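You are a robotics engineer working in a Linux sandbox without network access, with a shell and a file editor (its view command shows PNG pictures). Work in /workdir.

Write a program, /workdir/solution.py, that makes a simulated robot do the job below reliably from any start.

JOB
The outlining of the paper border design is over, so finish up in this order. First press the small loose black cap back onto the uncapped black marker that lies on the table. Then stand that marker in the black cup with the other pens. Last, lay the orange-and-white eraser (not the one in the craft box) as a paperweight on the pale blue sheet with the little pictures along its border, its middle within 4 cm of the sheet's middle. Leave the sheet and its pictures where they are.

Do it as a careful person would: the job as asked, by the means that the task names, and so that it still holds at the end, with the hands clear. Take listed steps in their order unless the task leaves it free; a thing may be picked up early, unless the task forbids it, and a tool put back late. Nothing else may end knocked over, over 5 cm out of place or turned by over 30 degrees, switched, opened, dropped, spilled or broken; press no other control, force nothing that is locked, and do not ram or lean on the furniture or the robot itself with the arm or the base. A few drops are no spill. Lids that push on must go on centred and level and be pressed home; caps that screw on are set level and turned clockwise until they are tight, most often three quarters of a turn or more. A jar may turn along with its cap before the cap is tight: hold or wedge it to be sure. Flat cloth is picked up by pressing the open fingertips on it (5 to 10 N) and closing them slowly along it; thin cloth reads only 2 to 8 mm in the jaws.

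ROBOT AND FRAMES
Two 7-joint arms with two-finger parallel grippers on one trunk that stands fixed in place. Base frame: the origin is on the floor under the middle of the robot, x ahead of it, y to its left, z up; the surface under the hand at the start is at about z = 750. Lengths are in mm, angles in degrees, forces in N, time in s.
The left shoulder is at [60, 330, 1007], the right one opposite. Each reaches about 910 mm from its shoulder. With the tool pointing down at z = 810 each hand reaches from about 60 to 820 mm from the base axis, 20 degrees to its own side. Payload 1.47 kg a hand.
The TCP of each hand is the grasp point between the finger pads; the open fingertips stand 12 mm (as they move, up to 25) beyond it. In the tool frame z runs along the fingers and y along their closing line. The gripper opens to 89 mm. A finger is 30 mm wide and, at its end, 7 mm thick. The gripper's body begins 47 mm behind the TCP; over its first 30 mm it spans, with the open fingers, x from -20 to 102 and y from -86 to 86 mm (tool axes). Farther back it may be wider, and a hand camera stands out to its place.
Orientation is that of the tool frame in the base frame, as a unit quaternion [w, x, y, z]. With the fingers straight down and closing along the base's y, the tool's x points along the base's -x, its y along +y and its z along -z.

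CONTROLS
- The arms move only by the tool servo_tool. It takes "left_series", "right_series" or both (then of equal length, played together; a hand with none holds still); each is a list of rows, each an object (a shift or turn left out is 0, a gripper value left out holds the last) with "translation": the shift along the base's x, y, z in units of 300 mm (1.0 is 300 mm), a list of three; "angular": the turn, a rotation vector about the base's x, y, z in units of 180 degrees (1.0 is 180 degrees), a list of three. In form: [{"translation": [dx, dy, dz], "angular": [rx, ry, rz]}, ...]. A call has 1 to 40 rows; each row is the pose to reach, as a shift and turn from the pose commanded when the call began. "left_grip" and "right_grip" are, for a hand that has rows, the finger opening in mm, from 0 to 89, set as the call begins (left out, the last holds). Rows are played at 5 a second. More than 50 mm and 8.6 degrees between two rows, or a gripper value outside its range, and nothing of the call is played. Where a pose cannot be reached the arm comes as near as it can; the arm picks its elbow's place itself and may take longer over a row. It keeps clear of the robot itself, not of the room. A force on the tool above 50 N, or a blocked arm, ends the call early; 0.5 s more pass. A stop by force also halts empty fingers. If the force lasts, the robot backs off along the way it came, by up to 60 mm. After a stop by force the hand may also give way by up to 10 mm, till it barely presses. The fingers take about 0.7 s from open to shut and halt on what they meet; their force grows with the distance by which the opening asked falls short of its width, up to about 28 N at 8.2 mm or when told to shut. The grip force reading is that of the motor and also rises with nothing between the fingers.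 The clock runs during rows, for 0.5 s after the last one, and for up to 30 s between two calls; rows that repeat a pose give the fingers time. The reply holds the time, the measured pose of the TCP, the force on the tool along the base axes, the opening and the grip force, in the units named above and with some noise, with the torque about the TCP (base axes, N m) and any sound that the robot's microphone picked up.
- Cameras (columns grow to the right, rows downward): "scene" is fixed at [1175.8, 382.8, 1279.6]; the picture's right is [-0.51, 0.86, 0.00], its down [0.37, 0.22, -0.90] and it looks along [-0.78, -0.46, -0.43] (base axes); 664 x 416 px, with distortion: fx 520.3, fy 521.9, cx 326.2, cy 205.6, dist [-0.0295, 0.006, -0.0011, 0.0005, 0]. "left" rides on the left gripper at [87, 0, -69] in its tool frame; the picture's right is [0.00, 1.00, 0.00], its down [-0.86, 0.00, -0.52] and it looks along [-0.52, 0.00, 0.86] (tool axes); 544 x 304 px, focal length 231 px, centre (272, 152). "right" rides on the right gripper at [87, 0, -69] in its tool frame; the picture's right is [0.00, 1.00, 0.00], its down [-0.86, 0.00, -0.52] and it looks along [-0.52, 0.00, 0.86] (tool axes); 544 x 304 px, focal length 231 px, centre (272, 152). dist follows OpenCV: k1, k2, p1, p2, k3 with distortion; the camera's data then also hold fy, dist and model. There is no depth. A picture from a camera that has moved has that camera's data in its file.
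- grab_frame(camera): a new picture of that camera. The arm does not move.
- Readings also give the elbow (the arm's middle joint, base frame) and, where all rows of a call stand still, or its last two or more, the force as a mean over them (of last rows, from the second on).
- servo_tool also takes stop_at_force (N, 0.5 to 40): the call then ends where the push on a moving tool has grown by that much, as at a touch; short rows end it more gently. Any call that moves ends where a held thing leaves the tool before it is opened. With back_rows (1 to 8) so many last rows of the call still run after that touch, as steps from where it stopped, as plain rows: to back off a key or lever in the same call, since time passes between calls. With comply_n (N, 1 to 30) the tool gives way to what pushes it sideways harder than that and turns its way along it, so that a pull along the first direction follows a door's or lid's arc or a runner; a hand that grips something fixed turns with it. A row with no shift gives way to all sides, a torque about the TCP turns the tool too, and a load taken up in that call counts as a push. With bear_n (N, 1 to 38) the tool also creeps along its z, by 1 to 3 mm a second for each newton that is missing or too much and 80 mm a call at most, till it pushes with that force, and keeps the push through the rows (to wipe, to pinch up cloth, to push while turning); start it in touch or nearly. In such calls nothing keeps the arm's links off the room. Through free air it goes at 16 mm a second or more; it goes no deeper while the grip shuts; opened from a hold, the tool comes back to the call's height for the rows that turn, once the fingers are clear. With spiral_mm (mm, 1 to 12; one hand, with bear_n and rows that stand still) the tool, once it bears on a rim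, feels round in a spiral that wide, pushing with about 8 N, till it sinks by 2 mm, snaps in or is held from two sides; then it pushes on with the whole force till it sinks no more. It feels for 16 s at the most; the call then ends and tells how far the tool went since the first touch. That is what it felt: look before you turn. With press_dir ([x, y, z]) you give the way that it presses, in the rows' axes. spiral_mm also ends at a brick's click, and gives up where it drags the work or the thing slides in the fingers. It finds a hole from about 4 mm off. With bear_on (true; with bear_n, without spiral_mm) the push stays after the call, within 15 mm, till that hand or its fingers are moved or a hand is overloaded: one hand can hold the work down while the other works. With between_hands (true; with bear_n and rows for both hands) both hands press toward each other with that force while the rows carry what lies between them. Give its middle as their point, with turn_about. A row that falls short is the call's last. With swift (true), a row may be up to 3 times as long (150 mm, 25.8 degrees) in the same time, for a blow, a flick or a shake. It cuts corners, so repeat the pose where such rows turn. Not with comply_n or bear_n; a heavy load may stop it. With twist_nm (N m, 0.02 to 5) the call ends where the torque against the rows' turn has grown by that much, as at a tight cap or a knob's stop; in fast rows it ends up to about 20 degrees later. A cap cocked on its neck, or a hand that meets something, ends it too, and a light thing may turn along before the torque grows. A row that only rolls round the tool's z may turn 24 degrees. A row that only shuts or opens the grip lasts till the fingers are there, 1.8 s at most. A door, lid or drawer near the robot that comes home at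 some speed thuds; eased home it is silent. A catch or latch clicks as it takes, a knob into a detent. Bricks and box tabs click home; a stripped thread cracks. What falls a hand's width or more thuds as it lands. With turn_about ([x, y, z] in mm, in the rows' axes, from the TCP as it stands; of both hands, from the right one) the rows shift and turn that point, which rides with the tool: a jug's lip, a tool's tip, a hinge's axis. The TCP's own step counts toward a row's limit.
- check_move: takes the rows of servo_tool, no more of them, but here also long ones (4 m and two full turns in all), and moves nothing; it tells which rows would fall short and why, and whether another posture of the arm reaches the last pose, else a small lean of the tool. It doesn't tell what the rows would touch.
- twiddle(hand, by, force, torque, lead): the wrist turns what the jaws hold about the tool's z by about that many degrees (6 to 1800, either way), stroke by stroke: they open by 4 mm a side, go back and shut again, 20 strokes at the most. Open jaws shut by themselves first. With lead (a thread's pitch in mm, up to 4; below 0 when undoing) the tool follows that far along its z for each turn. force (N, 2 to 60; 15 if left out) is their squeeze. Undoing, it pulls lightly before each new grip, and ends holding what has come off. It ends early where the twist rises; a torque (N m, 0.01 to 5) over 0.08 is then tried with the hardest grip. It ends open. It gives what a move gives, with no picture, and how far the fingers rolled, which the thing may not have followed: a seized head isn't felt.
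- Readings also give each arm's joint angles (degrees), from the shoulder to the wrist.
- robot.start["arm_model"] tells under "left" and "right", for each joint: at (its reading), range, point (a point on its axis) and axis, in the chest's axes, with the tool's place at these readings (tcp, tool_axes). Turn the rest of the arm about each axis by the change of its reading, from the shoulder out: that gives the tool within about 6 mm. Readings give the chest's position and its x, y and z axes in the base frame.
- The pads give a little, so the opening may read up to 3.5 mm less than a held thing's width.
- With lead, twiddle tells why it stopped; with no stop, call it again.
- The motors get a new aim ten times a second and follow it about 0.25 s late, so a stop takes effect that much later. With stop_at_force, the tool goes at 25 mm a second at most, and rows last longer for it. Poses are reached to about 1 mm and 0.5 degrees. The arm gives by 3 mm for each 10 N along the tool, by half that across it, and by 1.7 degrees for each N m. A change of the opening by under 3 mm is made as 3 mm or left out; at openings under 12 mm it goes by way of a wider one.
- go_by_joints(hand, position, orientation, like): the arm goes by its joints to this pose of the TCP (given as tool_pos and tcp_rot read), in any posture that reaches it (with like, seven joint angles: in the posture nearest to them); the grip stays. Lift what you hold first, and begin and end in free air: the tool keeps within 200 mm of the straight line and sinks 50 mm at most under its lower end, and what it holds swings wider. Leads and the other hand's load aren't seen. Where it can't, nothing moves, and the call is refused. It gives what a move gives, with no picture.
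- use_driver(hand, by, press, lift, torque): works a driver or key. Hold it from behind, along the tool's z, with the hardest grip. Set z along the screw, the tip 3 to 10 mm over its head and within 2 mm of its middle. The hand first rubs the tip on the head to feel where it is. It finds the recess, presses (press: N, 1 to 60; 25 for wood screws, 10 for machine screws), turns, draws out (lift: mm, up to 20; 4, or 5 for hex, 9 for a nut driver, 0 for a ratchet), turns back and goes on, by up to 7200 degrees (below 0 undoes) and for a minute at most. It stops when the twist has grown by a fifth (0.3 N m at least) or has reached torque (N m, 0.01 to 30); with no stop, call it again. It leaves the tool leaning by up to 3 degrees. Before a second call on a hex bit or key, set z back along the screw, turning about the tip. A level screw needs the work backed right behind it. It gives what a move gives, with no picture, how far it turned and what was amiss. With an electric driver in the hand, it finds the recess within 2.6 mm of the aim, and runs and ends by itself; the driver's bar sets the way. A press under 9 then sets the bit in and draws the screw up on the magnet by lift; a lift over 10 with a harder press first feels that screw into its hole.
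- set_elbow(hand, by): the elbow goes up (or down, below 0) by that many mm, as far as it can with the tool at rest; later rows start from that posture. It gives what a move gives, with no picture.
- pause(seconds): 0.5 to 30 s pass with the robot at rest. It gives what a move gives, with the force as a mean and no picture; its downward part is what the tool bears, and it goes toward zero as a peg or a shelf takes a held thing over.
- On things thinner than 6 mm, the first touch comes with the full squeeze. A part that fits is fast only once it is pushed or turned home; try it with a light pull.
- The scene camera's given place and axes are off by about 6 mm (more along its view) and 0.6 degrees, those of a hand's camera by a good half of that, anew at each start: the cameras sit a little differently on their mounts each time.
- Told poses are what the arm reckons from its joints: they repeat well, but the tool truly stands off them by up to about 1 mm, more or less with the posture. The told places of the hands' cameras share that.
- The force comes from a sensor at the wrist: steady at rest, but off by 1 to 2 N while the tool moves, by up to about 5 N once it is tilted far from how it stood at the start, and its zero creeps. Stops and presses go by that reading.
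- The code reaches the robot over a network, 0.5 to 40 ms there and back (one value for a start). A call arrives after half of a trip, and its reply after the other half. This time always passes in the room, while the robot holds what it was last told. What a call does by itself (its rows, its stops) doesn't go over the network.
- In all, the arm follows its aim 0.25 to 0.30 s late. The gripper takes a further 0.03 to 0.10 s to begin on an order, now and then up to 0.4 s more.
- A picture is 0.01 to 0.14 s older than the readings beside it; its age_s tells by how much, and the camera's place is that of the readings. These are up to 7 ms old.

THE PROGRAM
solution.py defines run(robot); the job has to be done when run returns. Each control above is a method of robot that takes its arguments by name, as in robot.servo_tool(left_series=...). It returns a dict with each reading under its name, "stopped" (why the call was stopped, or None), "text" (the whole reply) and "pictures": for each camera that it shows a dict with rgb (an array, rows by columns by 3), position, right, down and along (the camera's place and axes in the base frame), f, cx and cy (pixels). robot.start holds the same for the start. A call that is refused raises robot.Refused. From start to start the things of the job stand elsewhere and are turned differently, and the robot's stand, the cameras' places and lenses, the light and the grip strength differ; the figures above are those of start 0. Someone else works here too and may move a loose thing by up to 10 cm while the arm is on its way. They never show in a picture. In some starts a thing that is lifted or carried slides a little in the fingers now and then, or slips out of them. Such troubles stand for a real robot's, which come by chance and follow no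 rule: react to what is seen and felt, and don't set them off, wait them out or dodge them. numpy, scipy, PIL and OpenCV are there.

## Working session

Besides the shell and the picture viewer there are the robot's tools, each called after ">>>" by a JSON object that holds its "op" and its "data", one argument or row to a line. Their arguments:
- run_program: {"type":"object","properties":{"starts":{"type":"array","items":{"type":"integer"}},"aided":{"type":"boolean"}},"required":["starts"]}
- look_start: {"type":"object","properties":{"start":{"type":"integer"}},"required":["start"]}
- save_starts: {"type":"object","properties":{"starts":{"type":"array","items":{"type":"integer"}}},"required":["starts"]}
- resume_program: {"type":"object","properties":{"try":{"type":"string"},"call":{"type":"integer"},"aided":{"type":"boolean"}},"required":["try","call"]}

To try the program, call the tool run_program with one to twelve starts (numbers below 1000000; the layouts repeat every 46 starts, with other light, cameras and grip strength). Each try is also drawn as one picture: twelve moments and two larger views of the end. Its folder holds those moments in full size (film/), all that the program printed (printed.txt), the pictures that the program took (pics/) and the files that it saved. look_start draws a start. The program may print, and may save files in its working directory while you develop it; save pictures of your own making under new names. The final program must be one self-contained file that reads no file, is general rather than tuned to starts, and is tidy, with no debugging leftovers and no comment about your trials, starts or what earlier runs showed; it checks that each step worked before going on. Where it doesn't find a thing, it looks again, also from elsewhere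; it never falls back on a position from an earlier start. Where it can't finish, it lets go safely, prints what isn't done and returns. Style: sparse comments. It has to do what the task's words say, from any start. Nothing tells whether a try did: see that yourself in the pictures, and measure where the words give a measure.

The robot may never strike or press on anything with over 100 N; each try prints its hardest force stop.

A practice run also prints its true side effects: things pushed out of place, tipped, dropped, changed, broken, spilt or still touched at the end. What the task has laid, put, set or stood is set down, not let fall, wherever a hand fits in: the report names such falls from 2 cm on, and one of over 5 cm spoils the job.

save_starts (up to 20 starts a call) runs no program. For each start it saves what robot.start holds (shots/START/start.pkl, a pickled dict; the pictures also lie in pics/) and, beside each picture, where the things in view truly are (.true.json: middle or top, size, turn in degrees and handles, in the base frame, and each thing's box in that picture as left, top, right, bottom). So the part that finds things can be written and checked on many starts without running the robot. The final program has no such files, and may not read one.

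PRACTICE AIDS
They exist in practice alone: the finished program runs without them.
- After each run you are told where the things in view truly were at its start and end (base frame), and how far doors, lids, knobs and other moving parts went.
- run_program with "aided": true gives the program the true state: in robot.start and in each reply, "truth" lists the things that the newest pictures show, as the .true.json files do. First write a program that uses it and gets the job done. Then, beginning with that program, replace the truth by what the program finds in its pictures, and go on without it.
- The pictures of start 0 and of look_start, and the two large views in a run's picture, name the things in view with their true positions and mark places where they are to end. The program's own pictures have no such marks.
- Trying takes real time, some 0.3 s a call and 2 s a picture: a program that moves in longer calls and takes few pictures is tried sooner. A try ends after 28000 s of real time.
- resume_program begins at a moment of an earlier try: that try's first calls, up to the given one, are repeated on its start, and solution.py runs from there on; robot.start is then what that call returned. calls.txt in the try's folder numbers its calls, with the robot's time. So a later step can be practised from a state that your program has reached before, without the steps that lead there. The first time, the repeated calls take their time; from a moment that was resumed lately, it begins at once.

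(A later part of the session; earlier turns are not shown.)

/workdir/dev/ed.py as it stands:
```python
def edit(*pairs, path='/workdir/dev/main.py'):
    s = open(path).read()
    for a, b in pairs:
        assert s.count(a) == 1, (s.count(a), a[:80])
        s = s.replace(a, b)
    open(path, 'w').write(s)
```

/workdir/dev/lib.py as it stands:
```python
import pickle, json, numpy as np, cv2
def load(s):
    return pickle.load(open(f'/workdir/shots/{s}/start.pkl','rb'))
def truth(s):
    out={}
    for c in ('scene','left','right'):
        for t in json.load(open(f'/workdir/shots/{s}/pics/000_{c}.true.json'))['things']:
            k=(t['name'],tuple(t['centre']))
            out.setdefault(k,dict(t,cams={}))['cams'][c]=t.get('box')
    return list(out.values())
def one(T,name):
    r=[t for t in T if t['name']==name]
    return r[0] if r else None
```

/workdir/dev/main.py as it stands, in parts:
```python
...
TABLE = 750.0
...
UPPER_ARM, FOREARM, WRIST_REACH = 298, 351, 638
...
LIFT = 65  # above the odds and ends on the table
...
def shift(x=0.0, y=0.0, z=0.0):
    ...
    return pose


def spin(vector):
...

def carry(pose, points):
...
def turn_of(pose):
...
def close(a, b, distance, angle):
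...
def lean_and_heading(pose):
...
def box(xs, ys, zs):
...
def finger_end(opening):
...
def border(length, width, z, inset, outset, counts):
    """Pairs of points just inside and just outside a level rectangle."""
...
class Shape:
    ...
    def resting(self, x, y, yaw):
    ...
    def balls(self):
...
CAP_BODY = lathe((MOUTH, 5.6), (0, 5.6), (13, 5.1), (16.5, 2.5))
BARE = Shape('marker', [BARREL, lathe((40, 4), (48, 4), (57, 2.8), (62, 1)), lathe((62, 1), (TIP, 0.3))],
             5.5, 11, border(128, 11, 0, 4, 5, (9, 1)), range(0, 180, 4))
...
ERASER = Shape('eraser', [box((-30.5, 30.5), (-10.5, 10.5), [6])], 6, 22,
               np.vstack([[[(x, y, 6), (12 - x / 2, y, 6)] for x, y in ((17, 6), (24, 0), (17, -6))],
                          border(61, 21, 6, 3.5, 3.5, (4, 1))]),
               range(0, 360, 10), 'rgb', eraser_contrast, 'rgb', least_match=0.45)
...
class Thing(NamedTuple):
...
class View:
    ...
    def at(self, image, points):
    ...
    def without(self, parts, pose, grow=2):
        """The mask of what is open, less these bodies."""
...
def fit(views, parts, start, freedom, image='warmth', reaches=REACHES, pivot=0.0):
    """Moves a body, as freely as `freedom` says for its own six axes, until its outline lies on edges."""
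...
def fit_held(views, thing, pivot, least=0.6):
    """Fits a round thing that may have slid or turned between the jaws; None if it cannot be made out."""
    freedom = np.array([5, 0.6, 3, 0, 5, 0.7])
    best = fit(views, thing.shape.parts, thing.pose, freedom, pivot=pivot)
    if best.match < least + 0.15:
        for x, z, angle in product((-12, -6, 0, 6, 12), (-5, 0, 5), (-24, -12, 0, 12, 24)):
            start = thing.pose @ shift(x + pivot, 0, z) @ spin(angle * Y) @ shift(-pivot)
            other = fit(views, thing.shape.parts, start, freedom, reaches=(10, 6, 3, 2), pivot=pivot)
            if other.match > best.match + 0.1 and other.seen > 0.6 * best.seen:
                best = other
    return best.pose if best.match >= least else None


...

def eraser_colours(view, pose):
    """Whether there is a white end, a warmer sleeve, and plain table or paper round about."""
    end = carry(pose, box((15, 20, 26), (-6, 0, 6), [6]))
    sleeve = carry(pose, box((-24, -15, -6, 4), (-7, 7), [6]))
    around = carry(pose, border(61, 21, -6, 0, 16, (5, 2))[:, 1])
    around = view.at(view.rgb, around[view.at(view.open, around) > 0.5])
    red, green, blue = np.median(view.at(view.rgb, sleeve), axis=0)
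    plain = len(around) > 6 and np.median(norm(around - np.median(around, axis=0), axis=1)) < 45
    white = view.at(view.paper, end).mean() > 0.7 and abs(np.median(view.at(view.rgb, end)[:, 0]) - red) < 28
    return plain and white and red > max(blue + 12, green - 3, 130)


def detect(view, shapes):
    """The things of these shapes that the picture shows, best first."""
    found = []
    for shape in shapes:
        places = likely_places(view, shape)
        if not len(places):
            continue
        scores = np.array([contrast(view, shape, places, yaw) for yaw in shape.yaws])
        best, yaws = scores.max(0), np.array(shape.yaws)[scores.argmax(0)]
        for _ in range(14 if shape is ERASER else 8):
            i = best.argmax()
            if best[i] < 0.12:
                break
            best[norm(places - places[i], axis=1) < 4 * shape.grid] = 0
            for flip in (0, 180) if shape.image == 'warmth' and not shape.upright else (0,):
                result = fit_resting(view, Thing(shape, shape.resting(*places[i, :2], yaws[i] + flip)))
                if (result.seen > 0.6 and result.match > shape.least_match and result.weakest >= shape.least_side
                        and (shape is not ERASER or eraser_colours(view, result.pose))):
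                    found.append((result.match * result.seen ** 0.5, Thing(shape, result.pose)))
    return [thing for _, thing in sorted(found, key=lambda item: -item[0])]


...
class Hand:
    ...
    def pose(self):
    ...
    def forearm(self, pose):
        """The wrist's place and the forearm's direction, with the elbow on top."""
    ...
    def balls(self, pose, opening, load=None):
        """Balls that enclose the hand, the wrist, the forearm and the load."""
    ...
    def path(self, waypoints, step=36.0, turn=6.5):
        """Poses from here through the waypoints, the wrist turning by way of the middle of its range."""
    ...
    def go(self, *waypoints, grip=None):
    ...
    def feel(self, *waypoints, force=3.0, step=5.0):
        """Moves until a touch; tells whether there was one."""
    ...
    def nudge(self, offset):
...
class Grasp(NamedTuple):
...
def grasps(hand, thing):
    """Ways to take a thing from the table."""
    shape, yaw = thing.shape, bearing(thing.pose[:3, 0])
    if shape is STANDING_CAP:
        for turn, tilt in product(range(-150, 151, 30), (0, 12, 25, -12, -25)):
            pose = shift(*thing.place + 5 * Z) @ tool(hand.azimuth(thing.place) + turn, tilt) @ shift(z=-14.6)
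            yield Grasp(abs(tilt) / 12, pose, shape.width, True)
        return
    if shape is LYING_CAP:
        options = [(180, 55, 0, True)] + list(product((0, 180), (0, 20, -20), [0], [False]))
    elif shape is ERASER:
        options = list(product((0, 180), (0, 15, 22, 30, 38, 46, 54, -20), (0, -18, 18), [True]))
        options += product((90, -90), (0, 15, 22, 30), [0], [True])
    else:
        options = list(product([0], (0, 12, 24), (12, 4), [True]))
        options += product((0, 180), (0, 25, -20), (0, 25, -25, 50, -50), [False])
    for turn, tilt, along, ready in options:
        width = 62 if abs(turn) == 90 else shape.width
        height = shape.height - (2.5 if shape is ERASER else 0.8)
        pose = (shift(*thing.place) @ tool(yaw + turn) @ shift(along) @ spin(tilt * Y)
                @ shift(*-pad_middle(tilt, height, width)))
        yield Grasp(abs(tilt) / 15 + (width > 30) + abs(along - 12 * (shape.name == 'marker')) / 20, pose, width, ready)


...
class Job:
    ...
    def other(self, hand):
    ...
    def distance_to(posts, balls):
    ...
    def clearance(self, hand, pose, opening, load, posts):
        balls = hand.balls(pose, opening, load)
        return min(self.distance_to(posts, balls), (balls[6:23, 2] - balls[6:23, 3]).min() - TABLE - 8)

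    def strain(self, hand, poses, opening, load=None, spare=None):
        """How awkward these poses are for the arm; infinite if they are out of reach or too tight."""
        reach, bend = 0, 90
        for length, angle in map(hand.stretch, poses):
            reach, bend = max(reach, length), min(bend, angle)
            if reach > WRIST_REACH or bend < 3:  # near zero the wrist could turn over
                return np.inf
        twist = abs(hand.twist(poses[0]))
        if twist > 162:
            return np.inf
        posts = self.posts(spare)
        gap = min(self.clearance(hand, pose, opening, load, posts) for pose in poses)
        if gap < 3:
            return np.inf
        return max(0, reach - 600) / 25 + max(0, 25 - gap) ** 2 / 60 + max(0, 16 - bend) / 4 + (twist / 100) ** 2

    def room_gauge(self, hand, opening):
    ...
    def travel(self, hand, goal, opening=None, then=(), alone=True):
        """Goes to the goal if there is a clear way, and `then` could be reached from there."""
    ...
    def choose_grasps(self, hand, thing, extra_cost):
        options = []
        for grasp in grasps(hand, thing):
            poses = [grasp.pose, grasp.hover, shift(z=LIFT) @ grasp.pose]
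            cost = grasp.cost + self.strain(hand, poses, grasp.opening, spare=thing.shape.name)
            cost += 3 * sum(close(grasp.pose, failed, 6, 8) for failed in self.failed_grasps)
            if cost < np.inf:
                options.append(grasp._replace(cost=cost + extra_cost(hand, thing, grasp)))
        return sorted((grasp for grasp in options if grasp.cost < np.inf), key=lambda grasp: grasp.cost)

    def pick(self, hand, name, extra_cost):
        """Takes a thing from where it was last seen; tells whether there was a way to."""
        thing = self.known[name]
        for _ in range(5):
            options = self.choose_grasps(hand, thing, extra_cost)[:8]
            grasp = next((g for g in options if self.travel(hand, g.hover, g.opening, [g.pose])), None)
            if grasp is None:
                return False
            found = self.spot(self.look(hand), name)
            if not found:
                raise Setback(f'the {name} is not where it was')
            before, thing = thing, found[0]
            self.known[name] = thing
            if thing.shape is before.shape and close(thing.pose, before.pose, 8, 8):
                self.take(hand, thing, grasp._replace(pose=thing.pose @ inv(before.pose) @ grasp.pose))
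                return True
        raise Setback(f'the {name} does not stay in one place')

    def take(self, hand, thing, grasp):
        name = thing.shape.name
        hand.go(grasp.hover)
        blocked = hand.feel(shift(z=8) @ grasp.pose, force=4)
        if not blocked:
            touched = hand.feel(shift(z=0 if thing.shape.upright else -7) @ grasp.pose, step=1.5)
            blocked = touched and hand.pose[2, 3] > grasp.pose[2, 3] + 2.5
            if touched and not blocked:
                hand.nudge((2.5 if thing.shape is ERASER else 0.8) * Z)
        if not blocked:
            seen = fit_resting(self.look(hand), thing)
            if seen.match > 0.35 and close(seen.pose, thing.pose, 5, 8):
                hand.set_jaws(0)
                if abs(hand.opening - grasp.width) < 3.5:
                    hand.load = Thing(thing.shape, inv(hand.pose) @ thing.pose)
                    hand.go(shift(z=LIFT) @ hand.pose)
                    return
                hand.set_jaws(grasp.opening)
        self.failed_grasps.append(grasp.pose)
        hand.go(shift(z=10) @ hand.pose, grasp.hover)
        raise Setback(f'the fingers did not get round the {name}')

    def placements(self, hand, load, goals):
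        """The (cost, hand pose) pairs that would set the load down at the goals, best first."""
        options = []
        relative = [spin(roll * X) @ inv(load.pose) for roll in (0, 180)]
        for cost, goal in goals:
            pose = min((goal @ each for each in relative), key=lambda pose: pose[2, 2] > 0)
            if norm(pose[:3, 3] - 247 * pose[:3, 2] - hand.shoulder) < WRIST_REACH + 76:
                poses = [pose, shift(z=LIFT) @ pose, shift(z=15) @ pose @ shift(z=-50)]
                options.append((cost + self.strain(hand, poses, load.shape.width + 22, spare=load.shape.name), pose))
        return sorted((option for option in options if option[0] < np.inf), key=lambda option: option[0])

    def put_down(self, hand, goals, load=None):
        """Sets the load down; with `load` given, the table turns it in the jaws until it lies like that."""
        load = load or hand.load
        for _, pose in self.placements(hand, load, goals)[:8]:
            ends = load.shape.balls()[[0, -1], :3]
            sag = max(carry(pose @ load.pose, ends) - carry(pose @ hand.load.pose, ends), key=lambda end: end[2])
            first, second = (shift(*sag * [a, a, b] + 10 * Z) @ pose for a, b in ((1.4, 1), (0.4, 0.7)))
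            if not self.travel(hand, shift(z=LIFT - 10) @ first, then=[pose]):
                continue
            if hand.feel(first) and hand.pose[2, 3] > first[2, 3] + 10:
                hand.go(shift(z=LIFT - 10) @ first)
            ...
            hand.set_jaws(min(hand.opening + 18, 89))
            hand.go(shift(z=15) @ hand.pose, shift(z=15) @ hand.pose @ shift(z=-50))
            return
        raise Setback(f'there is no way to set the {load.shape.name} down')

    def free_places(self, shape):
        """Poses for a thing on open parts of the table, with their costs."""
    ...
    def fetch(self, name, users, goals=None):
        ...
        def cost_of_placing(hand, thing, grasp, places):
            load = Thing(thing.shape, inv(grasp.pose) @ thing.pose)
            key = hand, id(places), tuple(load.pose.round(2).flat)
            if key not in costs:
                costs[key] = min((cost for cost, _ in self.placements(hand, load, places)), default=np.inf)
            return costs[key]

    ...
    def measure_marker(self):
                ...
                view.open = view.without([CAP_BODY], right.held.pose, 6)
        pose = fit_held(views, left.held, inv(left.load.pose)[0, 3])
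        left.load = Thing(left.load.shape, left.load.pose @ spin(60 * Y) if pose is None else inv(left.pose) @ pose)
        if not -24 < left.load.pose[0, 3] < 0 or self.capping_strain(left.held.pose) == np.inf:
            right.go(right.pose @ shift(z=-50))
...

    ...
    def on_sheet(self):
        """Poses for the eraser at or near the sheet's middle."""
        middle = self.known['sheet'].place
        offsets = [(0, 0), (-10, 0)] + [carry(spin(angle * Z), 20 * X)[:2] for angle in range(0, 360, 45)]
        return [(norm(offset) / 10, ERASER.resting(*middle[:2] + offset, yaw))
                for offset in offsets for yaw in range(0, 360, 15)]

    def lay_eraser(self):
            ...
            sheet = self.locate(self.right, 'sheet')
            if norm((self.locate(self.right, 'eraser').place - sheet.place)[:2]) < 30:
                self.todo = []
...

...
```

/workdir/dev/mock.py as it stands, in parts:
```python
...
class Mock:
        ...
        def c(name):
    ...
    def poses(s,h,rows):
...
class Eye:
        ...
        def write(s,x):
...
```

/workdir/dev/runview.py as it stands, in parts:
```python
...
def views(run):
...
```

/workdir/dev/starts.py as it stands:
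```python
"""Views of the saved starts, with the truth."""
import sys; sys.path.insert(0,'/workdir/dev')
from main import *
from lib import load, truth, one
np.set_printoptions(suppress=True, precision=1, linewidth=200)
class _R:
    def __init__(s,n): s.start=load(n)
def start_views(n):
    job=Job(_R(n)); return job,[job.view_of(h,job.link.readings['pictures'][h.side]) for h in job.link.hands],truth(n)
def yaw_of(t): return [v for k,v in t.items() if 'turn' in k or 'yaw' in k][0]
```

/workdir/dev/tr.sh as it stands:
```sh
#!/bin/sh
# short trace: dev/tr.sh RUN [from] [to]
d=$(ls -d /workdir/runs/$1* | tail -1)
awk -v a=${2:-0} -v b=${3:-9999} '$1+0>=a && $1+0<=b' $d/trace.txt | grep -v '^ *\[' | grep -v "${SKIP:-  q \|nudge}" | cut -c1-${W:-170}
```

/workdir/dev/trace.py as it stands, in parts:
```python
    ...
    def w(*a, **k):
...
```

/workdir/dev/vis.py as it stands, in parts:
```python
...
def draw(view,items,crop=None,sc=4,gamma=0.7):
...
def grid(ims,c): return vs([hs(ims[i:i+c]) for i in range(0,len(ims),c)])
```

View /workdir/pics/g.png

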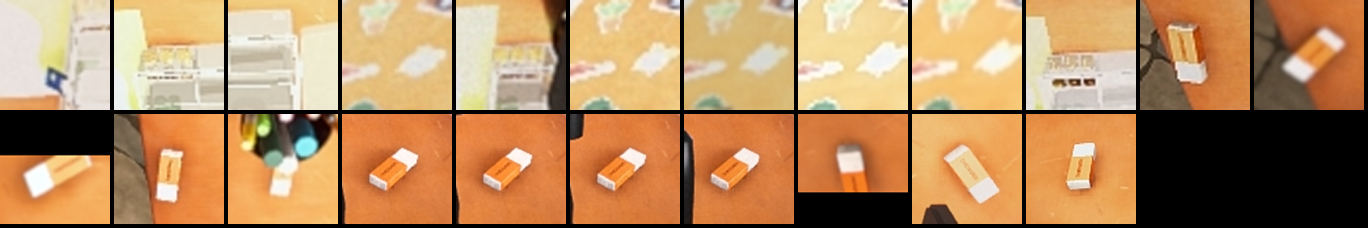

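```bash
cd /workdir && python - <<'EOF'
import sys; sys.path.insert(0,'dev')
from ed import edit
s=open('dev/main.py').read()
a=s.index('def eraser_colours'); b=s.index('def detect(')
s=s[:a]+'''def eraser_colours(view, pose):
    """Whether there is a plain white end, a plain orange sleeve, and plain table or paper round about."""
    def patch(points, share):
        points = carry(pose, points)
        colours = view.at(view.rgb, points)[view.at(view.open, points) > 0.5]
        if len(colours) < len(points) / 2:
            return np.zeros(3), np.inf
        colour = np.median(colours, axis=0)
        return colour, np.percentile(norm(colours - colour, axis=1), share)

    end, end_spread = patch(box((13, 17, 21, 25), (-6, -2, 2, 6), [6]), 70)
    sleeve, sleeve_spread = patch(box(range(-24, 2, 5), (-6.5, 6.5), [6]), 70)
    around, around_spread = patch(border(61, 21, -6, 0, 16, (5, 2))[:, 1], 50)
    return (max(end_spread, sleeve_spread, around_spread - 12) < 33 and end[2] > max(0.82 * end[0], sleeve[2] + 15)
            and abs(end[0] - sleeve[0]) < 28 and sleeve[0] > max(around[0] - 25, 150))


'''+s[b:]
open('dev/main.py','w').write(s)
edit(
("""            touched = hand.feel(shift(z=0 if thing.shape.upright else -7) @ grasp.pose, step=1.5)
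            blocked = touched and hand.pose[2, 3] > grasp.pose[2, 3] + 2.5
            if touched and not blocked:
                hand.nudge((2.5 if thing.shape is ERASER else 0.8) * Z)
""","""            advance = (finger_end(grasp.width) - finger_end(grasp.opening)) * -grasp.pose[2, 2]
            touched = hand.feel(shift(z=0 if thing.shape.upright else -7 - advance) @ grasp.pose, step=1.5)
            blocked = touched and hand.pose[2, 3] > grasp.pose[2, 3] + 2.5
            if not blocked and not thing.shape.upright:
                hand.nudge((advance + (1.2 if thing.shape is ERASER else 0.5)) * Z)
"""),
("""            cost += 3 * sum(close(grasp.pose, failed, 6, 8) for failed in self.failed_grasps)
            if cost < np.inf:
""","""            if cost < np.inf:
                cost += 3 * sum(close(grasp.pose, failed, 15, 10) for failed in self.failed_grasps)
"""),
("""            options = self.choose_grasps(hand, thing, extra_cost)[:8]
            grasp = next((g for g in options if self.travel(hand, g.hover, g.opening, [g.pose])), None)
            if grasp is None:
                return False
""","""            for grasp in self.choose_grasps(hand, thing, extra_cost)[:8]:
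                if self.travel(hand, grasp.hover, grasp.opening, [grasp.pose]):
                    break
                self.failed_grasps += [grasp.pose] * 3
            else:
                return False
"""),
("""        return min(self.distance_to(posts, balls), (balls[6:23, 2] - balls[6:23, 3]).min() - TABLE - 8)
""","""        column = np.array([[*self.other(hand).shoulder[:2], 110, 1400]])
        return min(self.distance_to(np.vstack([posts, column]), balls),
                   (balls[6:23, 2] - balls[6:23, 3]).min() - TABLE - 8)
"""),
("""        return max(0, reach - 600) / 25 + max(0, 25 - gap) ** 2 / 60 + max(0, 16 - bend) / 4 + (twist / 100) ** 2
""","""        across = -hand.sign * hand.forearm(poses[0])[0][1]
        return (max(0, reach - 600) / 25 + max(0, 25 - gap) ** 2 / 60 + max(0, 16 - bend) / 4 + (twist / 100) ** 2
                + max(0, across - 80) / 60)
"""),
)
EOF
python dev/t6.py; python dev/mock.py one 14 0 0 0 | tail -22 | cut -c1-200
```

```text
eraser visible 100 t 3.160562102 errs [ 3.   5.1 11. ]
 missed []
 wrong first [(9, 'R', 1, [522]), (34, 'R', 0, [550, 613]), (50, 'L', 0, [695]), (50, 'R', 0, [749]), (55, 'R', 1, [531, 491]), (56, 'R', 0, [594])]
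 false later [(2, 'R', [2, 331, 509]), (11, 'L', [2, 494, 590]), (20, 'L', [6, 414]), (24, 'R', [8, 680, 468]), (27, 'R', [4, 598, 636]), (33, 'L', [4, 494]), (35, 'R', [2, 421]), (37, 'R', [2, 501]), (38, 'L', [2, 1, 2, 555]), (43, 'R', [3, 524]), (56, 'L', [2, 497])]
sheet visible 54 t 2.5285361699999953 errs [ 4.  7. 17.]
 missed [(53, 'R')]
 wrong first [(5, 'R', 1, [50, 6, 6, 6, 6]), (6, 'L', 0, [176]), (20, 'L', 0, [35, 10]), (26, 'L', 0, [174, 174]), (32, 'L', 0, [33]), (41, 'L', 0, [174]), (46, 'L', 0, [171, 4, 4, 130]), (53, 'L', 0, [174])]
 false later [(0, 'L', [3, 171]), (7, 'R', [5, 5, 5, 68]), (9, 'R', [5, 5, 5, 5, 39, 48]), (10, 'R', [4, 4, 4, 47, 73]), (12, 'R', [7, 48, 7]), (13, 'L', [4, 4, 4, 41]), (13, 'R', [2, 2, 45]), (16, 'R', [7, 7, 7, 8, 51]), (18, 'R', [5, 5, 51]), (19, 'R', [5, 6, 6, 24, 59, 43]), (21, 'L', [2, 2, 34, 71]), (21, 'R', [1, 1, 1, 51])]
PRINT Trying again: there is no way to take the eraser.
travel right [ 789. -120.  973.] h16 l34 True [ 25.  37. -13.  79.  13.  31.  -8.]
travel right [556.  39. 952.] h70 l10 True [ 34.  23.   1.  91.   6.  58. -38.]
PRINT Trying again: there is no way to take the eraser.
travel right [ 789. -120.  973.] h16 l34 True [ 25.  37. -12.  79.  13.  31.  -7.]
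travel right [556.  39. 952.] h70 l10 True [ 34.  23.   1.  91.   6.  58. -38.]
PRINT Trying again: there is no way to take the eraser.
travel right [ 789. -120.  973.] h16 l34 True [ 25.  37. -12.  79.  13.  31.  -7.]
travel right [556.  39. 952.] h70 l10 True [ 34.  23.   1.  91.   6.  58. -38.]
PRINT Trying again: there is no way to take the eraser.
travel right [ 789. -120.  973.] h16 l34 True [ 25.  37. -12.  79.  13.  31.  -7.]
travel right [556.  39. 952.] h70 l10 True [ 34.  23.   1.  91.   6.  58. -38.]
PRINT Trying again: there is no way to take the eraser.
travel right [ 789. -120.  973.] h16 l34 True [ 25.  37. -12.  79.  12.  31.  -7.]
travel right [556.  39. 952.] h70 l10 True [ 34.  23.   1.  91.   6.  58. -38.]
PRINT Trying again: there is no way to take the eraser.
PRINT Stopping: too many setbacks.
reset left [  10.   11.  -27.  139.   65.   89. -153.] [ -16.   10.   -0.  139.   62.   85. -151.] dev 1
travel left [ 430.  400. 1030.] h11 l0 True [-28. -21.  14. 126.   5.  74.  -5.]
travel right [ 430. -400. 1030.] h-11 l0 True [ 11. -21. -18. 126.  -7.  74.   6.]
PRINT Not done: lay the eraser on the sheet.
14/0 FAIL off314 calls116 cpu75 carry1461 cup51 hands15 q327 q573 q7154 dev5 resets2 7x there is no way to take eraser.; 1x Stopping: too many setbacks.; 1x Not done: lay eraser on sheet.
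```

```bash
cd /workdir && cat > dev/t8.py <<'EOF'
import sys; sys.path.insert(0,'dev')
from mock import *
for n in (14,17):
    R=Mock(n,0,0,0); job=Job(R); job.known=dict(cup=R.w['cup'],sheet=R.w['sheet'],eraser=R.w['eraser']); job.bare_table[:]=True; job.bare_table[0]=False
    goals=job.on_sheet(); hand=job.right; th=Thing(ERASER,ERASER.resting(400,0,30))
    for g in grasps(hand,th):
        load=Thing(ERASER,inv(g.pose)@th.pose); p=job.placements(hand,load,goals)
        if p: print(n,np.round(norm(lean_and_heading(g.pose)[0])),load.pose[:3,3],g.width,len(p),round(p[0][0],1),p[0][1][:3,3],round(lean_and_heading(p[0][1])[1]))
    for h in job.link.hands: print(h.side,len(job.choose_grasps(h,R.w['eraser'],lambda *a:0)))
    print([(round(c,1),p[:2,3]) for c,p in job.free_places(ERASER)[::12]])
EOF
python dev/t8.py
```

```text
14 22.0 [-10.   0.  23.] 22 6 3.1 [ 818. -106.  781.] 15
14 22.0 [ 6.  0. 30.] 22 26 1.2 [ 821. -110.  781.] 15
14 30.0 [-12.  -0.  23.] 22 33 1.0 [ 836. -107.  782.] 30
14 30.0 [ 4. -0. 32.] 22 40 0.5 [ 820. -116.  782.] 30
14 30.0 [-27.  -0.  14.] 22 19 2.2 [ 853. -102.  782.] 15
14 38.0 [-12.  -0.  23.] 22 25 0.8 [ 834. -109.  781.] 45
14 38.0 [ 2. -0. 34.] 22 25 0.3 [ 821. -122.  781.] 45
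14 38.0 [-26.  -0.  12.] 22 22 1.3 [847. -96. 781.] 45
14 46.0 [-13.  -0.  22.] 22 17 1.4 [ 833. -112.  781.] 60
14 46.0 [-0. -0. 35.] 22 21 1.0 [ 824. -128.  781.] 60
14 46.0 [-25.  -0.   9.] 22 18 2.2 [844. -99. 781.] 45
14 54.0 [-13.   0.  22.] 22 9 2.8 [ 832. -115.  779.] 60
14 54.0 [-2.  0. 37.] 22 11 2.7 [ 823. -130.  779.] 60
14 54.0 [-23.   0.   7.] 22 9 3.0 [841. -99. 779.] 60
14 20.0 [-7. -0. 29.] 22 4 5.5 [ 805. -118.  781.] -135
14 22.0 [-10.  -0.  23.] 22 6 3.1 [ 818. -106.  781.] 15
14 22.0 [ 6. -0. 30.] 22 26 1.2 [ 821. -110.  781.] 15
14 30.0 [-12.   0.  23.] 22 33 1.0 [ 836. -107.  782.] 30
14 30.0 [ 4.  0. 32.] 22 40 0.5 [ 820. -116.  782.] 30
14 30.0 [-27.   0.  14.] 22 19 2.2 [ 853. -102.  782.] 15
14 38.0 [-12.   0.  23.] 22 25 0.8 [ 834. -109.  781.] 45
14 38.0 [ 2.  0. 34.] 22 25 0.3 [ 821. -122.  781.] 45
14 38.0 [-26.   0.  12.] 22 22 1.3 [847. -96. 781.] 45
14 46.0 [-13.  -0.  22.] 22 17 1.4 [ 833. -112.  781.] 60
14 46.0 [-0. -0. 35.] 22 21 1.0 [ 824. -128.  781.] 60
14 46.0 [-25.   0.   9.] 22 18 2.2 [844. -99. 781.] 45
14 54.0 [-13.  -0.  22.] 22 9 2.8 [ 832. -115.  779.] 60
14 54.0 [-2. -0. 37.] 22 11 2.7 [ 823. -130.  779.] 60
14 54.0 [-23.  -0.   7.] 22 9 3.0 [841. -99. 779.] 60
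14 20.0 [-7. -0. 29.] 22 4 5.5 [ 805. -118.  781.] -135
14 22.0 [-10.   0.  19.] 62 6 3.2 [ 820. -105.  777.] 15
14 30.0 [-12.   0.  18.] 62 26 1.1 [ 838. -106.  778.] 30
14 22.0 [-10.   0.  19.] 62 6 3.2 [ 820. -105.  777.] 15
14 30.0 [-12.   0.  18.] 62 26 1.1 [ 838. -106.  778.] 30
left 0
right 0
[(np.float64(0.1), array([400.,  80.])), (np.float64(0.7), array([480., 160.])), (np.float64(0.9), array([320.,   0.])), (np.float64(0.9), array([320., 160.])), (np.float64(1.1), array([400., 240.]))]
left 30
right 17
[(np.float64(0.1), array([400.,  80.])), (np.float64(0.7), array([480.,   0.])), (np.float64(0.7), array([480., 160.])), (np.float64(0.9), array([320.,   0.])), (np.float64(0.9), array([320., 160.]))]
```

```bash
cd /workdir && SKIP='nudge\|  q \|feel\|park\|spot' W=150 sh dev/tr.sh 018_start5 28 262
```

```text
 29   travel left [[430. 340. 870.] h2 l0] = True
 32   travel right [[ 564.7  136.4 1031.1] h43 l22] 89 = True
 36   travel right [[406.4  62.  909.9] h48 l10] 89 = True
 39   travel right [[399.7  50.2 851.6] h18 l0] 34.5 ([[399.7  50.2 786.6] h18 l0]) = True
 40 > take right <STANDING_CAP [399.6  50.3 767. ] y0> <G c0.4 [[399.6  50.3 786.6] h18 l0] w12.5>
 46 > meet 
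 48   travel right [[ 397.1  146.4 1023.9] h-5 l18] None = True
 50   stopped: stopped in row 15 (left hand): the held thing left the tool; the commanded pose is now the measured one None
 50 !! travel the marker slipped out of the fingers
 50 > locate left marker
 52   stopped: stopped in row 6 (right hand): the held thing left the tool; the commanded pose is now the measured one thud
 52 !! travel the cap slipped out of the fingers
 52 > locate left marker
 54   travel left [[400.9 224.4 901. ] h-17 l10] 89 = True
 57   travel left [[418.7 261.1 840.7] h-19 l0] 33 ([[418.7 261.1 775.7] h-19 l0]) = True
 58 > take left <BARE [407.5 264.9 755.5] y-19> <G c0.0 [[418.9 261.  775.7] h-19 l0] w11>
 65 > locate right cap
 67   travel right [[408.7  62.8 909.9] h48 l10] 89 = True
 70   travel left [[350. 340. 870.] h2 l0] = True
 72   travel right [[410.   95.4 840.7] h43 l0] 34.5 ([[410.   95.4 775.7] h43 l0]) = True
 73 > take right <LYING_CAP [410.5  96.4 756.2] y43> <G c8.5 [[410.5  96.4 775.7] h43 l0] w12.5>
 80 > put_down right ((7.3 [[480.  200.  756.2] h150 l0]) (8.9 [[480.  200.  756.2] h180 l0]) +11)
 82   travel left [[350. 400. 870.] h14 l0] = True
 84   travel right [[479.8 199.3 840.3] h150 l0] = True
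 88 > locate right cap
 90   travel right [[488.3 213.  899.1] h52 l10] 89 = True
 93   travel left [[430. 460. 870.] h19 l0] = True
 95   travel right [[431.1 226.9 818.9] h-30 l55] 34.5 ([[469.9 204.  777.4] h-30 l55]) = True
 96 > take right <LYING_CAP [477.9 199.7 756.2] y150> <G c6.3 [[469.3 204.7 777.4] h-30 l55] w12.5>
103 > meet 
106   travel right [[ 397.1  146.4 1023.9] h-5 l18] None = True
108   travel left [[403.1 216.  873.8] h-95 l72] = True
108 > measure_marker 
111   fit_held (view110 view111) <BARE [401.4 200.7 856.9] y-95> NONE d [ 0. -0. -0.] [ 0. -0. -0.] 0.54 0.00
112 > put_down left ((1.0 [[480.  200.  755.5] h0 l0]) (1.0 [[480.  200.  755.5] h30 l0]) +58) <BARE [-6.   0.  19.9] y0>
114   travel right [[ 350. -100.  870.] h38 l0] = True
116   travel left [[454.9 214.5 893.8] h-30 l0] = True
120   travel left [[451.  200.  893.8] h0 l0] = True
124   travel left [[465.5 225.1 893.8] h-60 l0] = True
128   travel left [[454.9 185.5 893.8] h30 l0] = True
133 !! measure_marker the marker has shifted too far in the fingers
133 > locate left marker
135   travel left [[494.7 194.8 901. ] h-17 l10] 89 = True
138   travel left [[470.1 193.2 840.7] h30 l0] 33 ([[470.1 193.2 775.7] h30 l0]) = True
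139 > take left <BARE [459.4 187.5 755.5] y30> <G c0.2 [[469.8 193.5 775.7] h30 l0] w11>
146 > meet 
148   travel left [[430. 280. 870.] h-8 l0] = True
150   travel right [[ 397.1   86.4 1023.9] h-5 l18] None = True
152   stopped: stopped in row 21 (left hand): the held thing left the tool; the commanded pose is now the measured one None
152 !! travel the marker slipped out of the fingers
152 > locate left marker
154   travel right [[ 350. -100.  870.] h38 l0] = True
156   travel left [[473.7 181.8 900.5] h-20 l10] 89 = True
159   travel left [[423.4 147.5 840.7] h-32 l0] 33 ([[423.4 147.5 775.7] h-32 l0]) = True
160 > take left <BARE [413.6 153.5 755.5] y-32> <G c0.0 [[423.8 147.1 775.7] h-32 l0] w11>
167 > meet 
170   travel left [[430. 340. 870.] h2 l0] = True
172   travel right [[ 397.1  146.4 1023.9] h-5 l18] None = True
174   travel left [[403.2 216.1 874.1] h-95 l72] = True
174 > measure_marker 
177   fit_held (view176 view177) <BARE [401.6 200.5 856.7] y-93> ok d [-0.2  0.1 -0.9] [0.  0.4 0.1] 0.53 0.85
177 > put_cap_on [[401.6 201.4 856.8] h-95 l73]
177 > line_up [[401.6 201.4 856.8] h-95 l73]
180   fit_held (view180) <LYING_CAP [399.7 173.4 947.2] y-94> ok d [-0.2 -0.7 -1.9] [0.  0.8 0.4] 0.40 0.93
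182   fit_held (view182) <LYING_CAP [399.5 174.6 942.5] y-94> ok d [ 0.3 -0.4  0.2] [-0.  -0.3  0.2] 0.45 0.92
207 > measure_marker 
210   fit_held (view209 view210) <CAPPED [401.2 201.6 857. ] y-95> ok d [ 1.5  0.1 -0.2] [ 0.  -0.4  0.1] 0.57 0.83
210 > press_home [[401.1 201.5 858.5] h-95 l72]
228   stopped: None snap
234 > measure_marker 
237   fit_held (view236 view237) <CAPPED [401.1 201.7 858.5] y-95> ok d [-1.2 -0.1  0.1] [ 0.   0.4 -0.1] 0.58 0.82
237 > hand_over [[401.2 201.9 857.3] h-95 l72]
245 > stand_in_cup 
247   travel right [[ 468.3  -72.6 1090.3] h32 l25] = True
248   fit_held (view248) <CAPPED [ 470.1  -71.  1006.1] y-41> ok d [-3.4  0.  -0.7] [ 0.  -0.9 -0.1] 0.62 0.87
250   travel right [[ 510.4  -43.7 1092.5] h32 l26] = True
251   fit_held (view251) <CAPPED [ 514.1  -42.1 1005.2] y137> ok d [-1.8 -0.  -0.8] [-0.   0.4  0. ] 0.63 0.86
253   travel right [[ 543.2  -19.6 1093.6] h33 l26] = True
257 > marker_in_cup 
259   travel right [[ 590.8    7.1 1021.8] h32 l10] 89 = True
260 > locate right sheet
262   travel right [[ 777.5 -148.3  976.7] h14 l34] 89 = True
```

```bash
cd /workdir && SKIP='nudge\|  q \|park' W=150 sh dev/tr.sh 018_start5 114 137; python - <<'EOF'
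import sys; sys.path.insert(0,'dev')
from runview import *
V=views('018_start5'); print(sorted(V))
ims=[draw(V[n][0],[],sc=1,gamma=.8) for n in (110,111,176,177)]
cv2.imwrite('pics/g.png',grid(ims,2))
EOF
```

```text
114   travel right [[ 350. -100.  870.] h38 l0] = True
116   travel left [[454.9 214.5 893.8] h-30 l0] = True
117   feel left [[454.9 214.5 838.8] h-30 l0] = True
120   travel left [[451.  200.  893.8] h0 l0] = True
121   feel left [[451.  200.  838.8] h0 l0] = True
124   travel left [[465.5 225.1 893.8] h-60 l0] = True
125   feel left [[465.5 225.1 838.8] h-60 l0] = True
128   travel left [[454.9 185.5 893.8] h30 l0] = True
129   feel left [[454.9 185.5 838.8] h30 l0] = True
130   feel left [[476.6 198.  822.8] h30 l0] [[485.2 203.  778.4] h30 l0] = False
131   feel left [[485.2 203.  767.4] h30 l0] = True
133 !! measure_marker the marker has shifted too far in the fingers
133 > locate left marker
135   travel left [[494.7 194.8 901. ] h-17 l10] 89 = True
136   spot view136 marker = (<BARE [459.7 187.3 755.5] y30> <BARE [459.8 187.3 755.5] y30> +19)
[4, 7, 12, 18, 21, 27, 33, 37, 40, 44, 55, 58, 63, 68, 73, 78, 91, 96, 101, 110, 111, 136, 139, 144, 157, 160, 165, 176, 177, 180, 182, 209, 210, 236, 237, 248, 251, 260, 263, 266, 269, 273, 284, 287]
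```

View /workdir/pics/g.png

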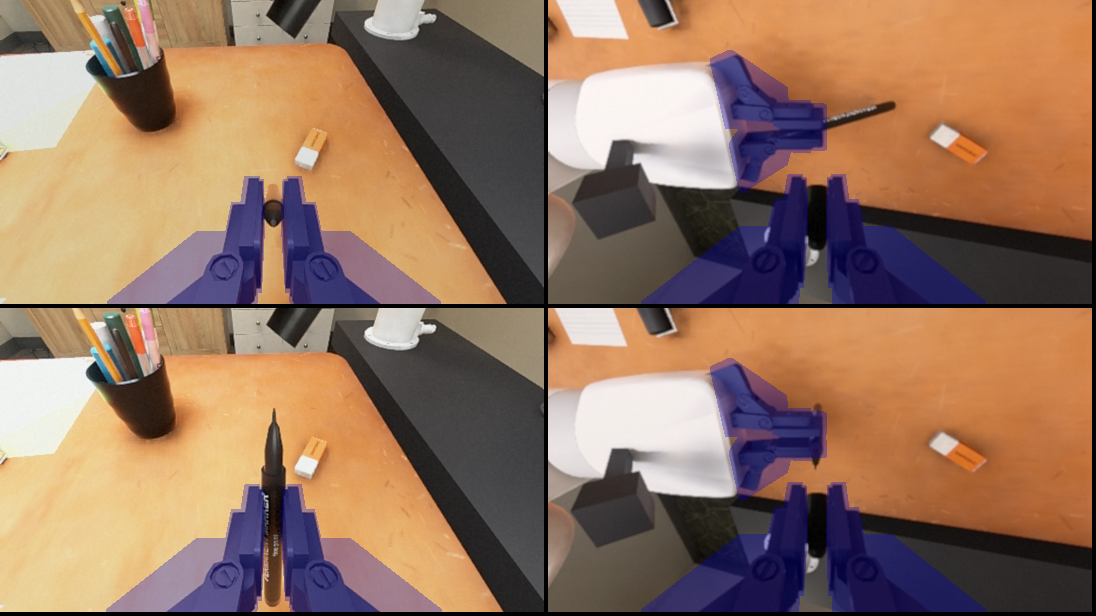

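```bash
cd /workdir && python - <<'EOF'
import sys,time; sys.path.insert(0,'dev')
from runview import *
V=views('018_start5'); vs_=[V[110][0],V[111][0]]; info=V[111][1]['hands']
TL,_,(sh,lp)=info['left']; TR,_,(shc,cp)=info['right']
for v in vs_: v.open=v.without([CAP_BODY],TR@cp,6)
thing=Thing(BARE,TL@lp); pivot=inv(lp)[0,3]; fr=np.array([5,.6,3,0,5,.7]); res=[]
t=time.time()
for x,z,a in product((-12,0,12),(-6,0,6),range(-96,97,12)):
    st=thing.pose@shift(x+pivot,0,z)@spin(a*Y)@shift(-pivot); r=fit(vs_,BARE.parts,st,fr,reaches=(10,6,3,2),pivot=pivot)
    d=inv(thing.pose)@r.pose; res.append((r.match,r.seen,x,z,a,*(carry(d,pivot*X)-pivot*X),turn_of(d)[1],r))
print(time.time()-t); res.sort(key=lambda r:-r[0]*r[1]**.5)
for r in res[:10]: print(np.round(r[:-1],2).tolist())
cv2.imwrite('pics/g.png',grid([draw(v,[(BARE.parts,res[0][-1].pose)],crop=(150,60,400,300),sc=3) for v in vs_],2))
EOF
```

```text
2.204153299331665
[0.69, 0.58, -12.0, 6.0, 60.0, -11.16, 0.15, 14.93, 54.6]
[0.68, 0.57, -12.0, 0.0, 72.0, -10.61, 0.02, 14.6, 54.75]
[0.68, 0.54, -12.0, -6.0, 72.0, -9.62, -0.02, 13.43, 54.41]
[0.66, 0.54, -12.0, 0.0, 60.0, -9.93, 0.21, 13.22, 53.99]
[0.65, 0.56, 0.0, 0.0, 60.0, -7.94, -0.56, 12.76, 55.33]
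[0.64, 0.56, 0.0, 6.0, 60.0, -8.26, -0.47, 12.96, 55.28]
[0.64, 0.53, 12.0, 6.0, 60.0, -5.03, -1.08, 10.86, 56.0]
[0.64, 0.52, 0.0, 6.0, 48.0, -6.19, -0.25, 10.07, 54.08]
[0.63, 0.52, -12.0, 6.0, 48.0, -7.51, 0.59, 8.95, 51.97]
[0.63, 0.5, -12.0, -6.0, 60.0, -7.58, 0.5, 9.56, 52.42]
```

View /workdir/pics/g.png

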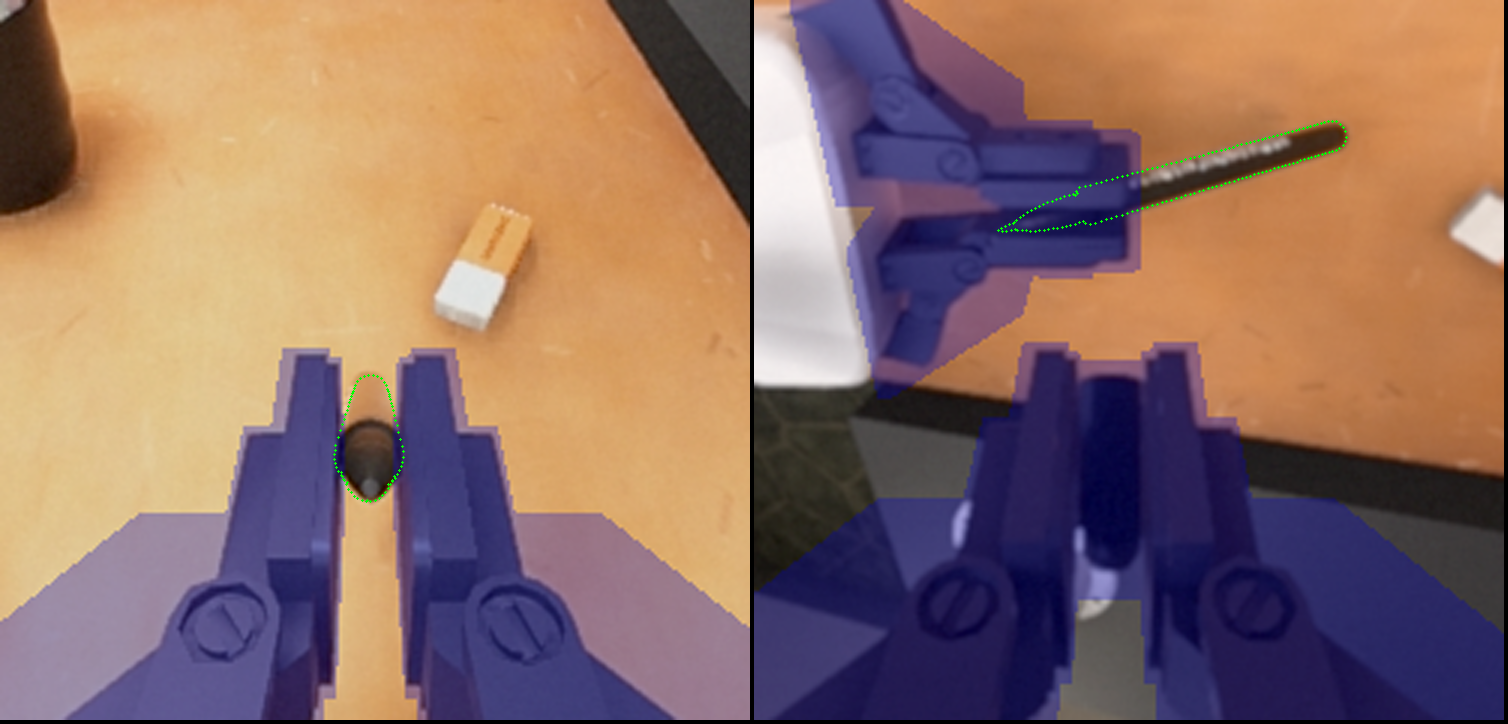

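```bash
cd /workdir && python - <<'EOF'
import sys; sys.path.insert(0,'dev')
from ed import edit
edit(
("""    if best.match < least + 0.15:
        for x, z, angle in product((-12, -6, 0, 6, 12), (-5, 0, 5), (-24, -12, 0, 12, 24)):
            start = thing.pose @ shift(x + pivot, 0, z) @ spin(angle * Y) @ shift(-pivot)
""","""    for enough, angles in ((least + 0.15, range(-24, 25, 12)), (least, range(-84, 85, 12))):
        for x, z, angle in product((-20, -12, -6, 0, 6, 12), (-5, 0, 5), angles) if best.match < enough else ():
            start = thing.pose @ shift(pivot, 0, z) @ spin(angle * Y) @ shift(x - pivot)
"""),
("""        options = [(180, 55, 0, True)] + list(product((0, 180), (0, 20, -20), [0], [False]))
    elif shape is ERASER:
        options = list(product((0, 180), (0, 15, 22, 30, 38, 46, 54, -20), (0, -18, 18), [True]))
        options += product((90, -90), (0, 15, 22, 30), [0], [True])
    else:
        options = list(product([0], (0, 12, 24), (12, 4), [True]))
        options += product((0, 180), (0, 25, -20), (0, 25, -25, 50, -50), [False])
""","""        options = [(180, 55, 0, True), *product((0, 180), (0, 20, 40, 58, -20, -40), [0], [False])]
    elif shape is ERASER:
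        tilts = 0, 15, 22, 30, 38, 46, 54, -15, -30
        options = [*product((0, 180), tilts, (0, -20, 20), [True]), *product((90, -90), tilts, [0], [True])]
    else:
        options = [*product([0], (0, 12, 24), (12, 4), [True]),
                   *product((0, 180), (0, 25, 45, 58, -20, -40), (0, -25, -52, 25, 52), [False])]
"""),
("""        yield Grasp(abs(tilt) / 15 + (width > 30) +""","""        yield Grasp(abs(tilt) / 15 + 2 * (width > 30) +"""),
("""    def placements(self, hand, load, goals):
        \"\"\"The (cost, hand pose) pairs that would set the load down at the goals, best first.\"\"\"
        options = []
        relative = [spin(roll * X) @ inv(load.pose) for roll in (0, 180)]
        for cost, goal in goals:
            pose = min((goal @ each for each in relative), key=lambda pose: pose[2, 2] > 0)
            if norm(pose[:3, 3] - 247 * pose[:3, 2] - hand.shoulder) < WRIST_REACH + 76:
                poses = [pose, shift(z=LIFT) @ pose, shift(z=15) @ pose @ shift(z=-50)]
                options.append((cost + self.strain(hand, poses, load.shape.width + 22, spare=load.shape.name), pose))
        return sorted((option for option in options if option[0] < np.inf), key=lambda option: option[0])
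""","""    def placements(self, hand, load, goals, margin=np.inf):
        \"\"\"The (cost, hand pose) pairs that would set the load down at the goals, best first.\"\"\"
        options, best = [], np.inf
        relative = [spin(roll * X) @ inv(load.pose) for roll in (0, 180)]
        opening = 18 + np.ptp(carry(load.pose, np.vstack(load.shape.parts))[:, 1])
        for cost, goal in sorted(goals, key=lambda goal: goal[0]):
            if cost > best + margin:
                break
            pose = min((goal @ each for each in relative), key=lambda pose: pose[2, 2] > 0)
            if norm(pose[:3, 3] - 247 * pose[:3, 2] - hand.shoulder) < WRIST_REACH + 76:
                cost += self.strain(hand, [pose, shift(z=LIFT) @ pose], opening, spare=load.shape.name)
                options.append((cost, pose))
                best = min(best, cost)
        return sorted((option for option in options if option[0] < np.inf), key=lambda option: option[0])
"""),
("""        for _, pose in self.placements(hand, load, goals)[:8]:
""","""        for _, pose in self.placements(hand, load, goals)[:12]:
"""),
("""            if hand.feel(first) and hand.pose[2, 3] > first[2, 3] + 10:""","""            if hand.feel(first) and hand.pose[2, 3] > first[2, 3] + 10 + sag[2]:"""),
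("""            hand.go(shift(z=15) @ hand.pose, shift(z=15) @ hand.pose @ shift(z=-50))
            return
""","""            hand.go(shift(z=LIFT) @ hand.pose)
            return
"""),
("self.placements(hand, load, places)), default","self.placements(hand, load, places, 0)), default"),
("""            key = hand, id(places), tuple(load.pose.round(2).flat)
""","""            key = hand, id(places), tuple(load.pose.round(1).flat)
"""),
("""        offsets = [(0, 0), (-10, 0)] + [carry(spin(angle * Z), 20 * X)[:2] for angle in range(0, 360, 45)]
        return [(norm(offset) / 10, ERASER.resting(*middle[:2] + offset, yaw))
                for offset in offsets for yaw in range(0, 360, 15)]
""","""        return [(norm(offset) ** 2 / 200, ERASER.resting(*(middle + offset)[:2], yaw))
                for offset in box(range(-24, 25, 8), range(-24, 25, 8), [0]) if norm(offset) < 30
                for yaw in range(0, 360, 15)]
"""),
("sheet.place)[:2]) < 30:","sheet.place)[:2]) < 34:"),
("""        pose = fit_held(views, left.held, inv(left.load.pose)[0, 3])
        left.load = Thing(left.load.shape, left.load.pose @ spin(60 * Y) if pose is None else inv(left.pose) @ pose)
""","""        pinch = inv(left.load.pose)[0, 3]
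        pose = fit_held(views, left.held, pinch)
        drooping = left.load.pose @ shift(pinch) @ spin(60 * Y) @ shift(-pinch - 15)
        left.load = Thing(left.load.shape, drooping if pose is None else inv(left.pose) @ pose)
"""),
)
EOF
cat > dev/t9.py <<'EOF'
"""How much of the ring round the cup can be grasped from"""
import sys; sys.path.insert(0,'dev')
from mock import *
def f(a):
    n,shape=a[0],globals()[a[1]]; rng=np.random.default_rng(n)
    R=Mock(n,0,0,0); job=Job(R); job.known=dict(cup=R.w['cup']); c=R.w['cup'].place; out=[]
    while len(out)<40:
        d,an=rng.uniform(36,130),rng.uniform(0,6.3); t=Thing(shape,shape.resting(c[0]+d*np.cos(an),c[1]+d*np.sin(an),rng.uniform(0,360)))
        b=shape.balls(); near=(norm(carry(t.pose,b[:,:3])[:,:2]-c[:2],axis=1)-b[:,3]).min()
        if near<31: continue
        out.append((d,any(job.choose_grasps(h,t,lambda *a:0) for h in job.link.hands)))
    return out
if __name__=='__main__':
    from multiprocessing import Pool
    with Pool(2) as p:
        for s in ('CAPPED','LYING_CAP','STANDING_CAP','ERASER'):
            r=np.array(sum(p.map(f,[(n,s) for n in range(0,46,6)]),[]))
            print(s,[f'{lo}:{r[(r[:,0]>=lo)&(r[:,0]<lo+15),1].mean():.2f}' for lo in range(36,125,15)])
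EOF
time python dev/t9.py; for s in 14 17; do python dev/mock.py one $s 0 0 0 | tail -1; done
```

```text
CAPPED ['36:0.16', '51:0.48', '66:0.85', '81:0.91', '96:0.99', '111:0.96']
LYING_CAP ['36:0.00', '51:0.00', '66:0.02', '81:0.49', '96:0.71', '111:0.92']
STANDING_CAP ['36:0.00', '51:0.00', '66:0.26', '81:0.96', '96:0.98', '111:0.98']
ERASER ['36:0.00', '51:0.13', '66:0.40', '81:0.81', '96:0.94', '111:0.97']
14/0 ok off0 calls104 cpu5 carry2049 cup15 hands15 q327 q573 q7154 dev5 resets3 
17/0 ok off18 calls105 cpu8 carry2299 cup4 hands15 q339 q573 q7154 dev8 resets5 
real	0m51.111s
user	1m34.778s
sys	0m0.169s
```

```bash
cd /workdir && time python dev/mock.py "range(46)" "[0]" 0 0 && cp dev/mock.out dev/mock0.out
```

```text
4/4 ok off8 calls105 cpu20 carry2476 cup-5 hands15 q392 q564 q7160 dev25 resets5 
32/32 ok off0 calls104 cpu10 carry2344 cup51 hands15 q3106 q555 q7148 dev13 resets4 
39/39 ok off18 calls104 cpu20 carry2114 cup-5 hands15 q346 q565 q7156 dev7 resets4 
46 of 46 {'q3': 106, 'q5': 94, 'q7': 173, 'dev': 42, 'short': 3, 'noroute': 1} []
real	3m25.100s
user	6m29.201s
sys	0m0.723s
```

```bash
cd /workdir && time timeout 570 python dev/mock.py "range(46)" "[1]" 0.0005 0.1
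```

```text
4/104 ok off8 calls105 cpu15 carry2476 cup-5 hands15 q392 q564 q7160 dev25 resets5 
17/117 ok off29 calls125 cpu17 carry2640 cup-1 hands15 q331 q573 q7155 dev6 resets7 1x eraser slipped out of fingers.
24/124 ok off0 calls108 cpu10 carry1786 cup84 hands15 q3110 q573 q7154 dev14 resets5 
34/134 ok off0 calls142 cpu17 carry2275 cup18 hands17 q3110 q564 q7160 dev67 resets8 2x eraser slipped out of fingers.
38/138 ok off0 calls194 cpu16 carry2984 cup29 hands15 q3106 q573 q7154 dev77 resets11 2x marker slipped out of fingers.; 1x marker had to be moved to a better place first.
39/139 ok off18 calls184 cpu27 carry4242 cup-5 hands17 q348 q565 q7156 dev20 resets10 1x cap slipped out of fingers.; 1x cap had to be moved to a better place first.; 1x marker slipped out of fingers.
46 of 46 {'q3': 110, 'q5': 79, 'q7': 173, 'dev': 77, 'short': 0, 'noroute': 0} [('marker slipped out of fingers.', 23), ('cap slipped out of fingers.', 13), ('eraser slipped out of fingers.', 9), ('cap had to be moved to a better place first.', 7), ('marker had to be moved to a better place first.', 4), ('there is no way to take eraser.', 2)]
real	5m3.690s
user	9m39.184s
sys	0m0.797s
```

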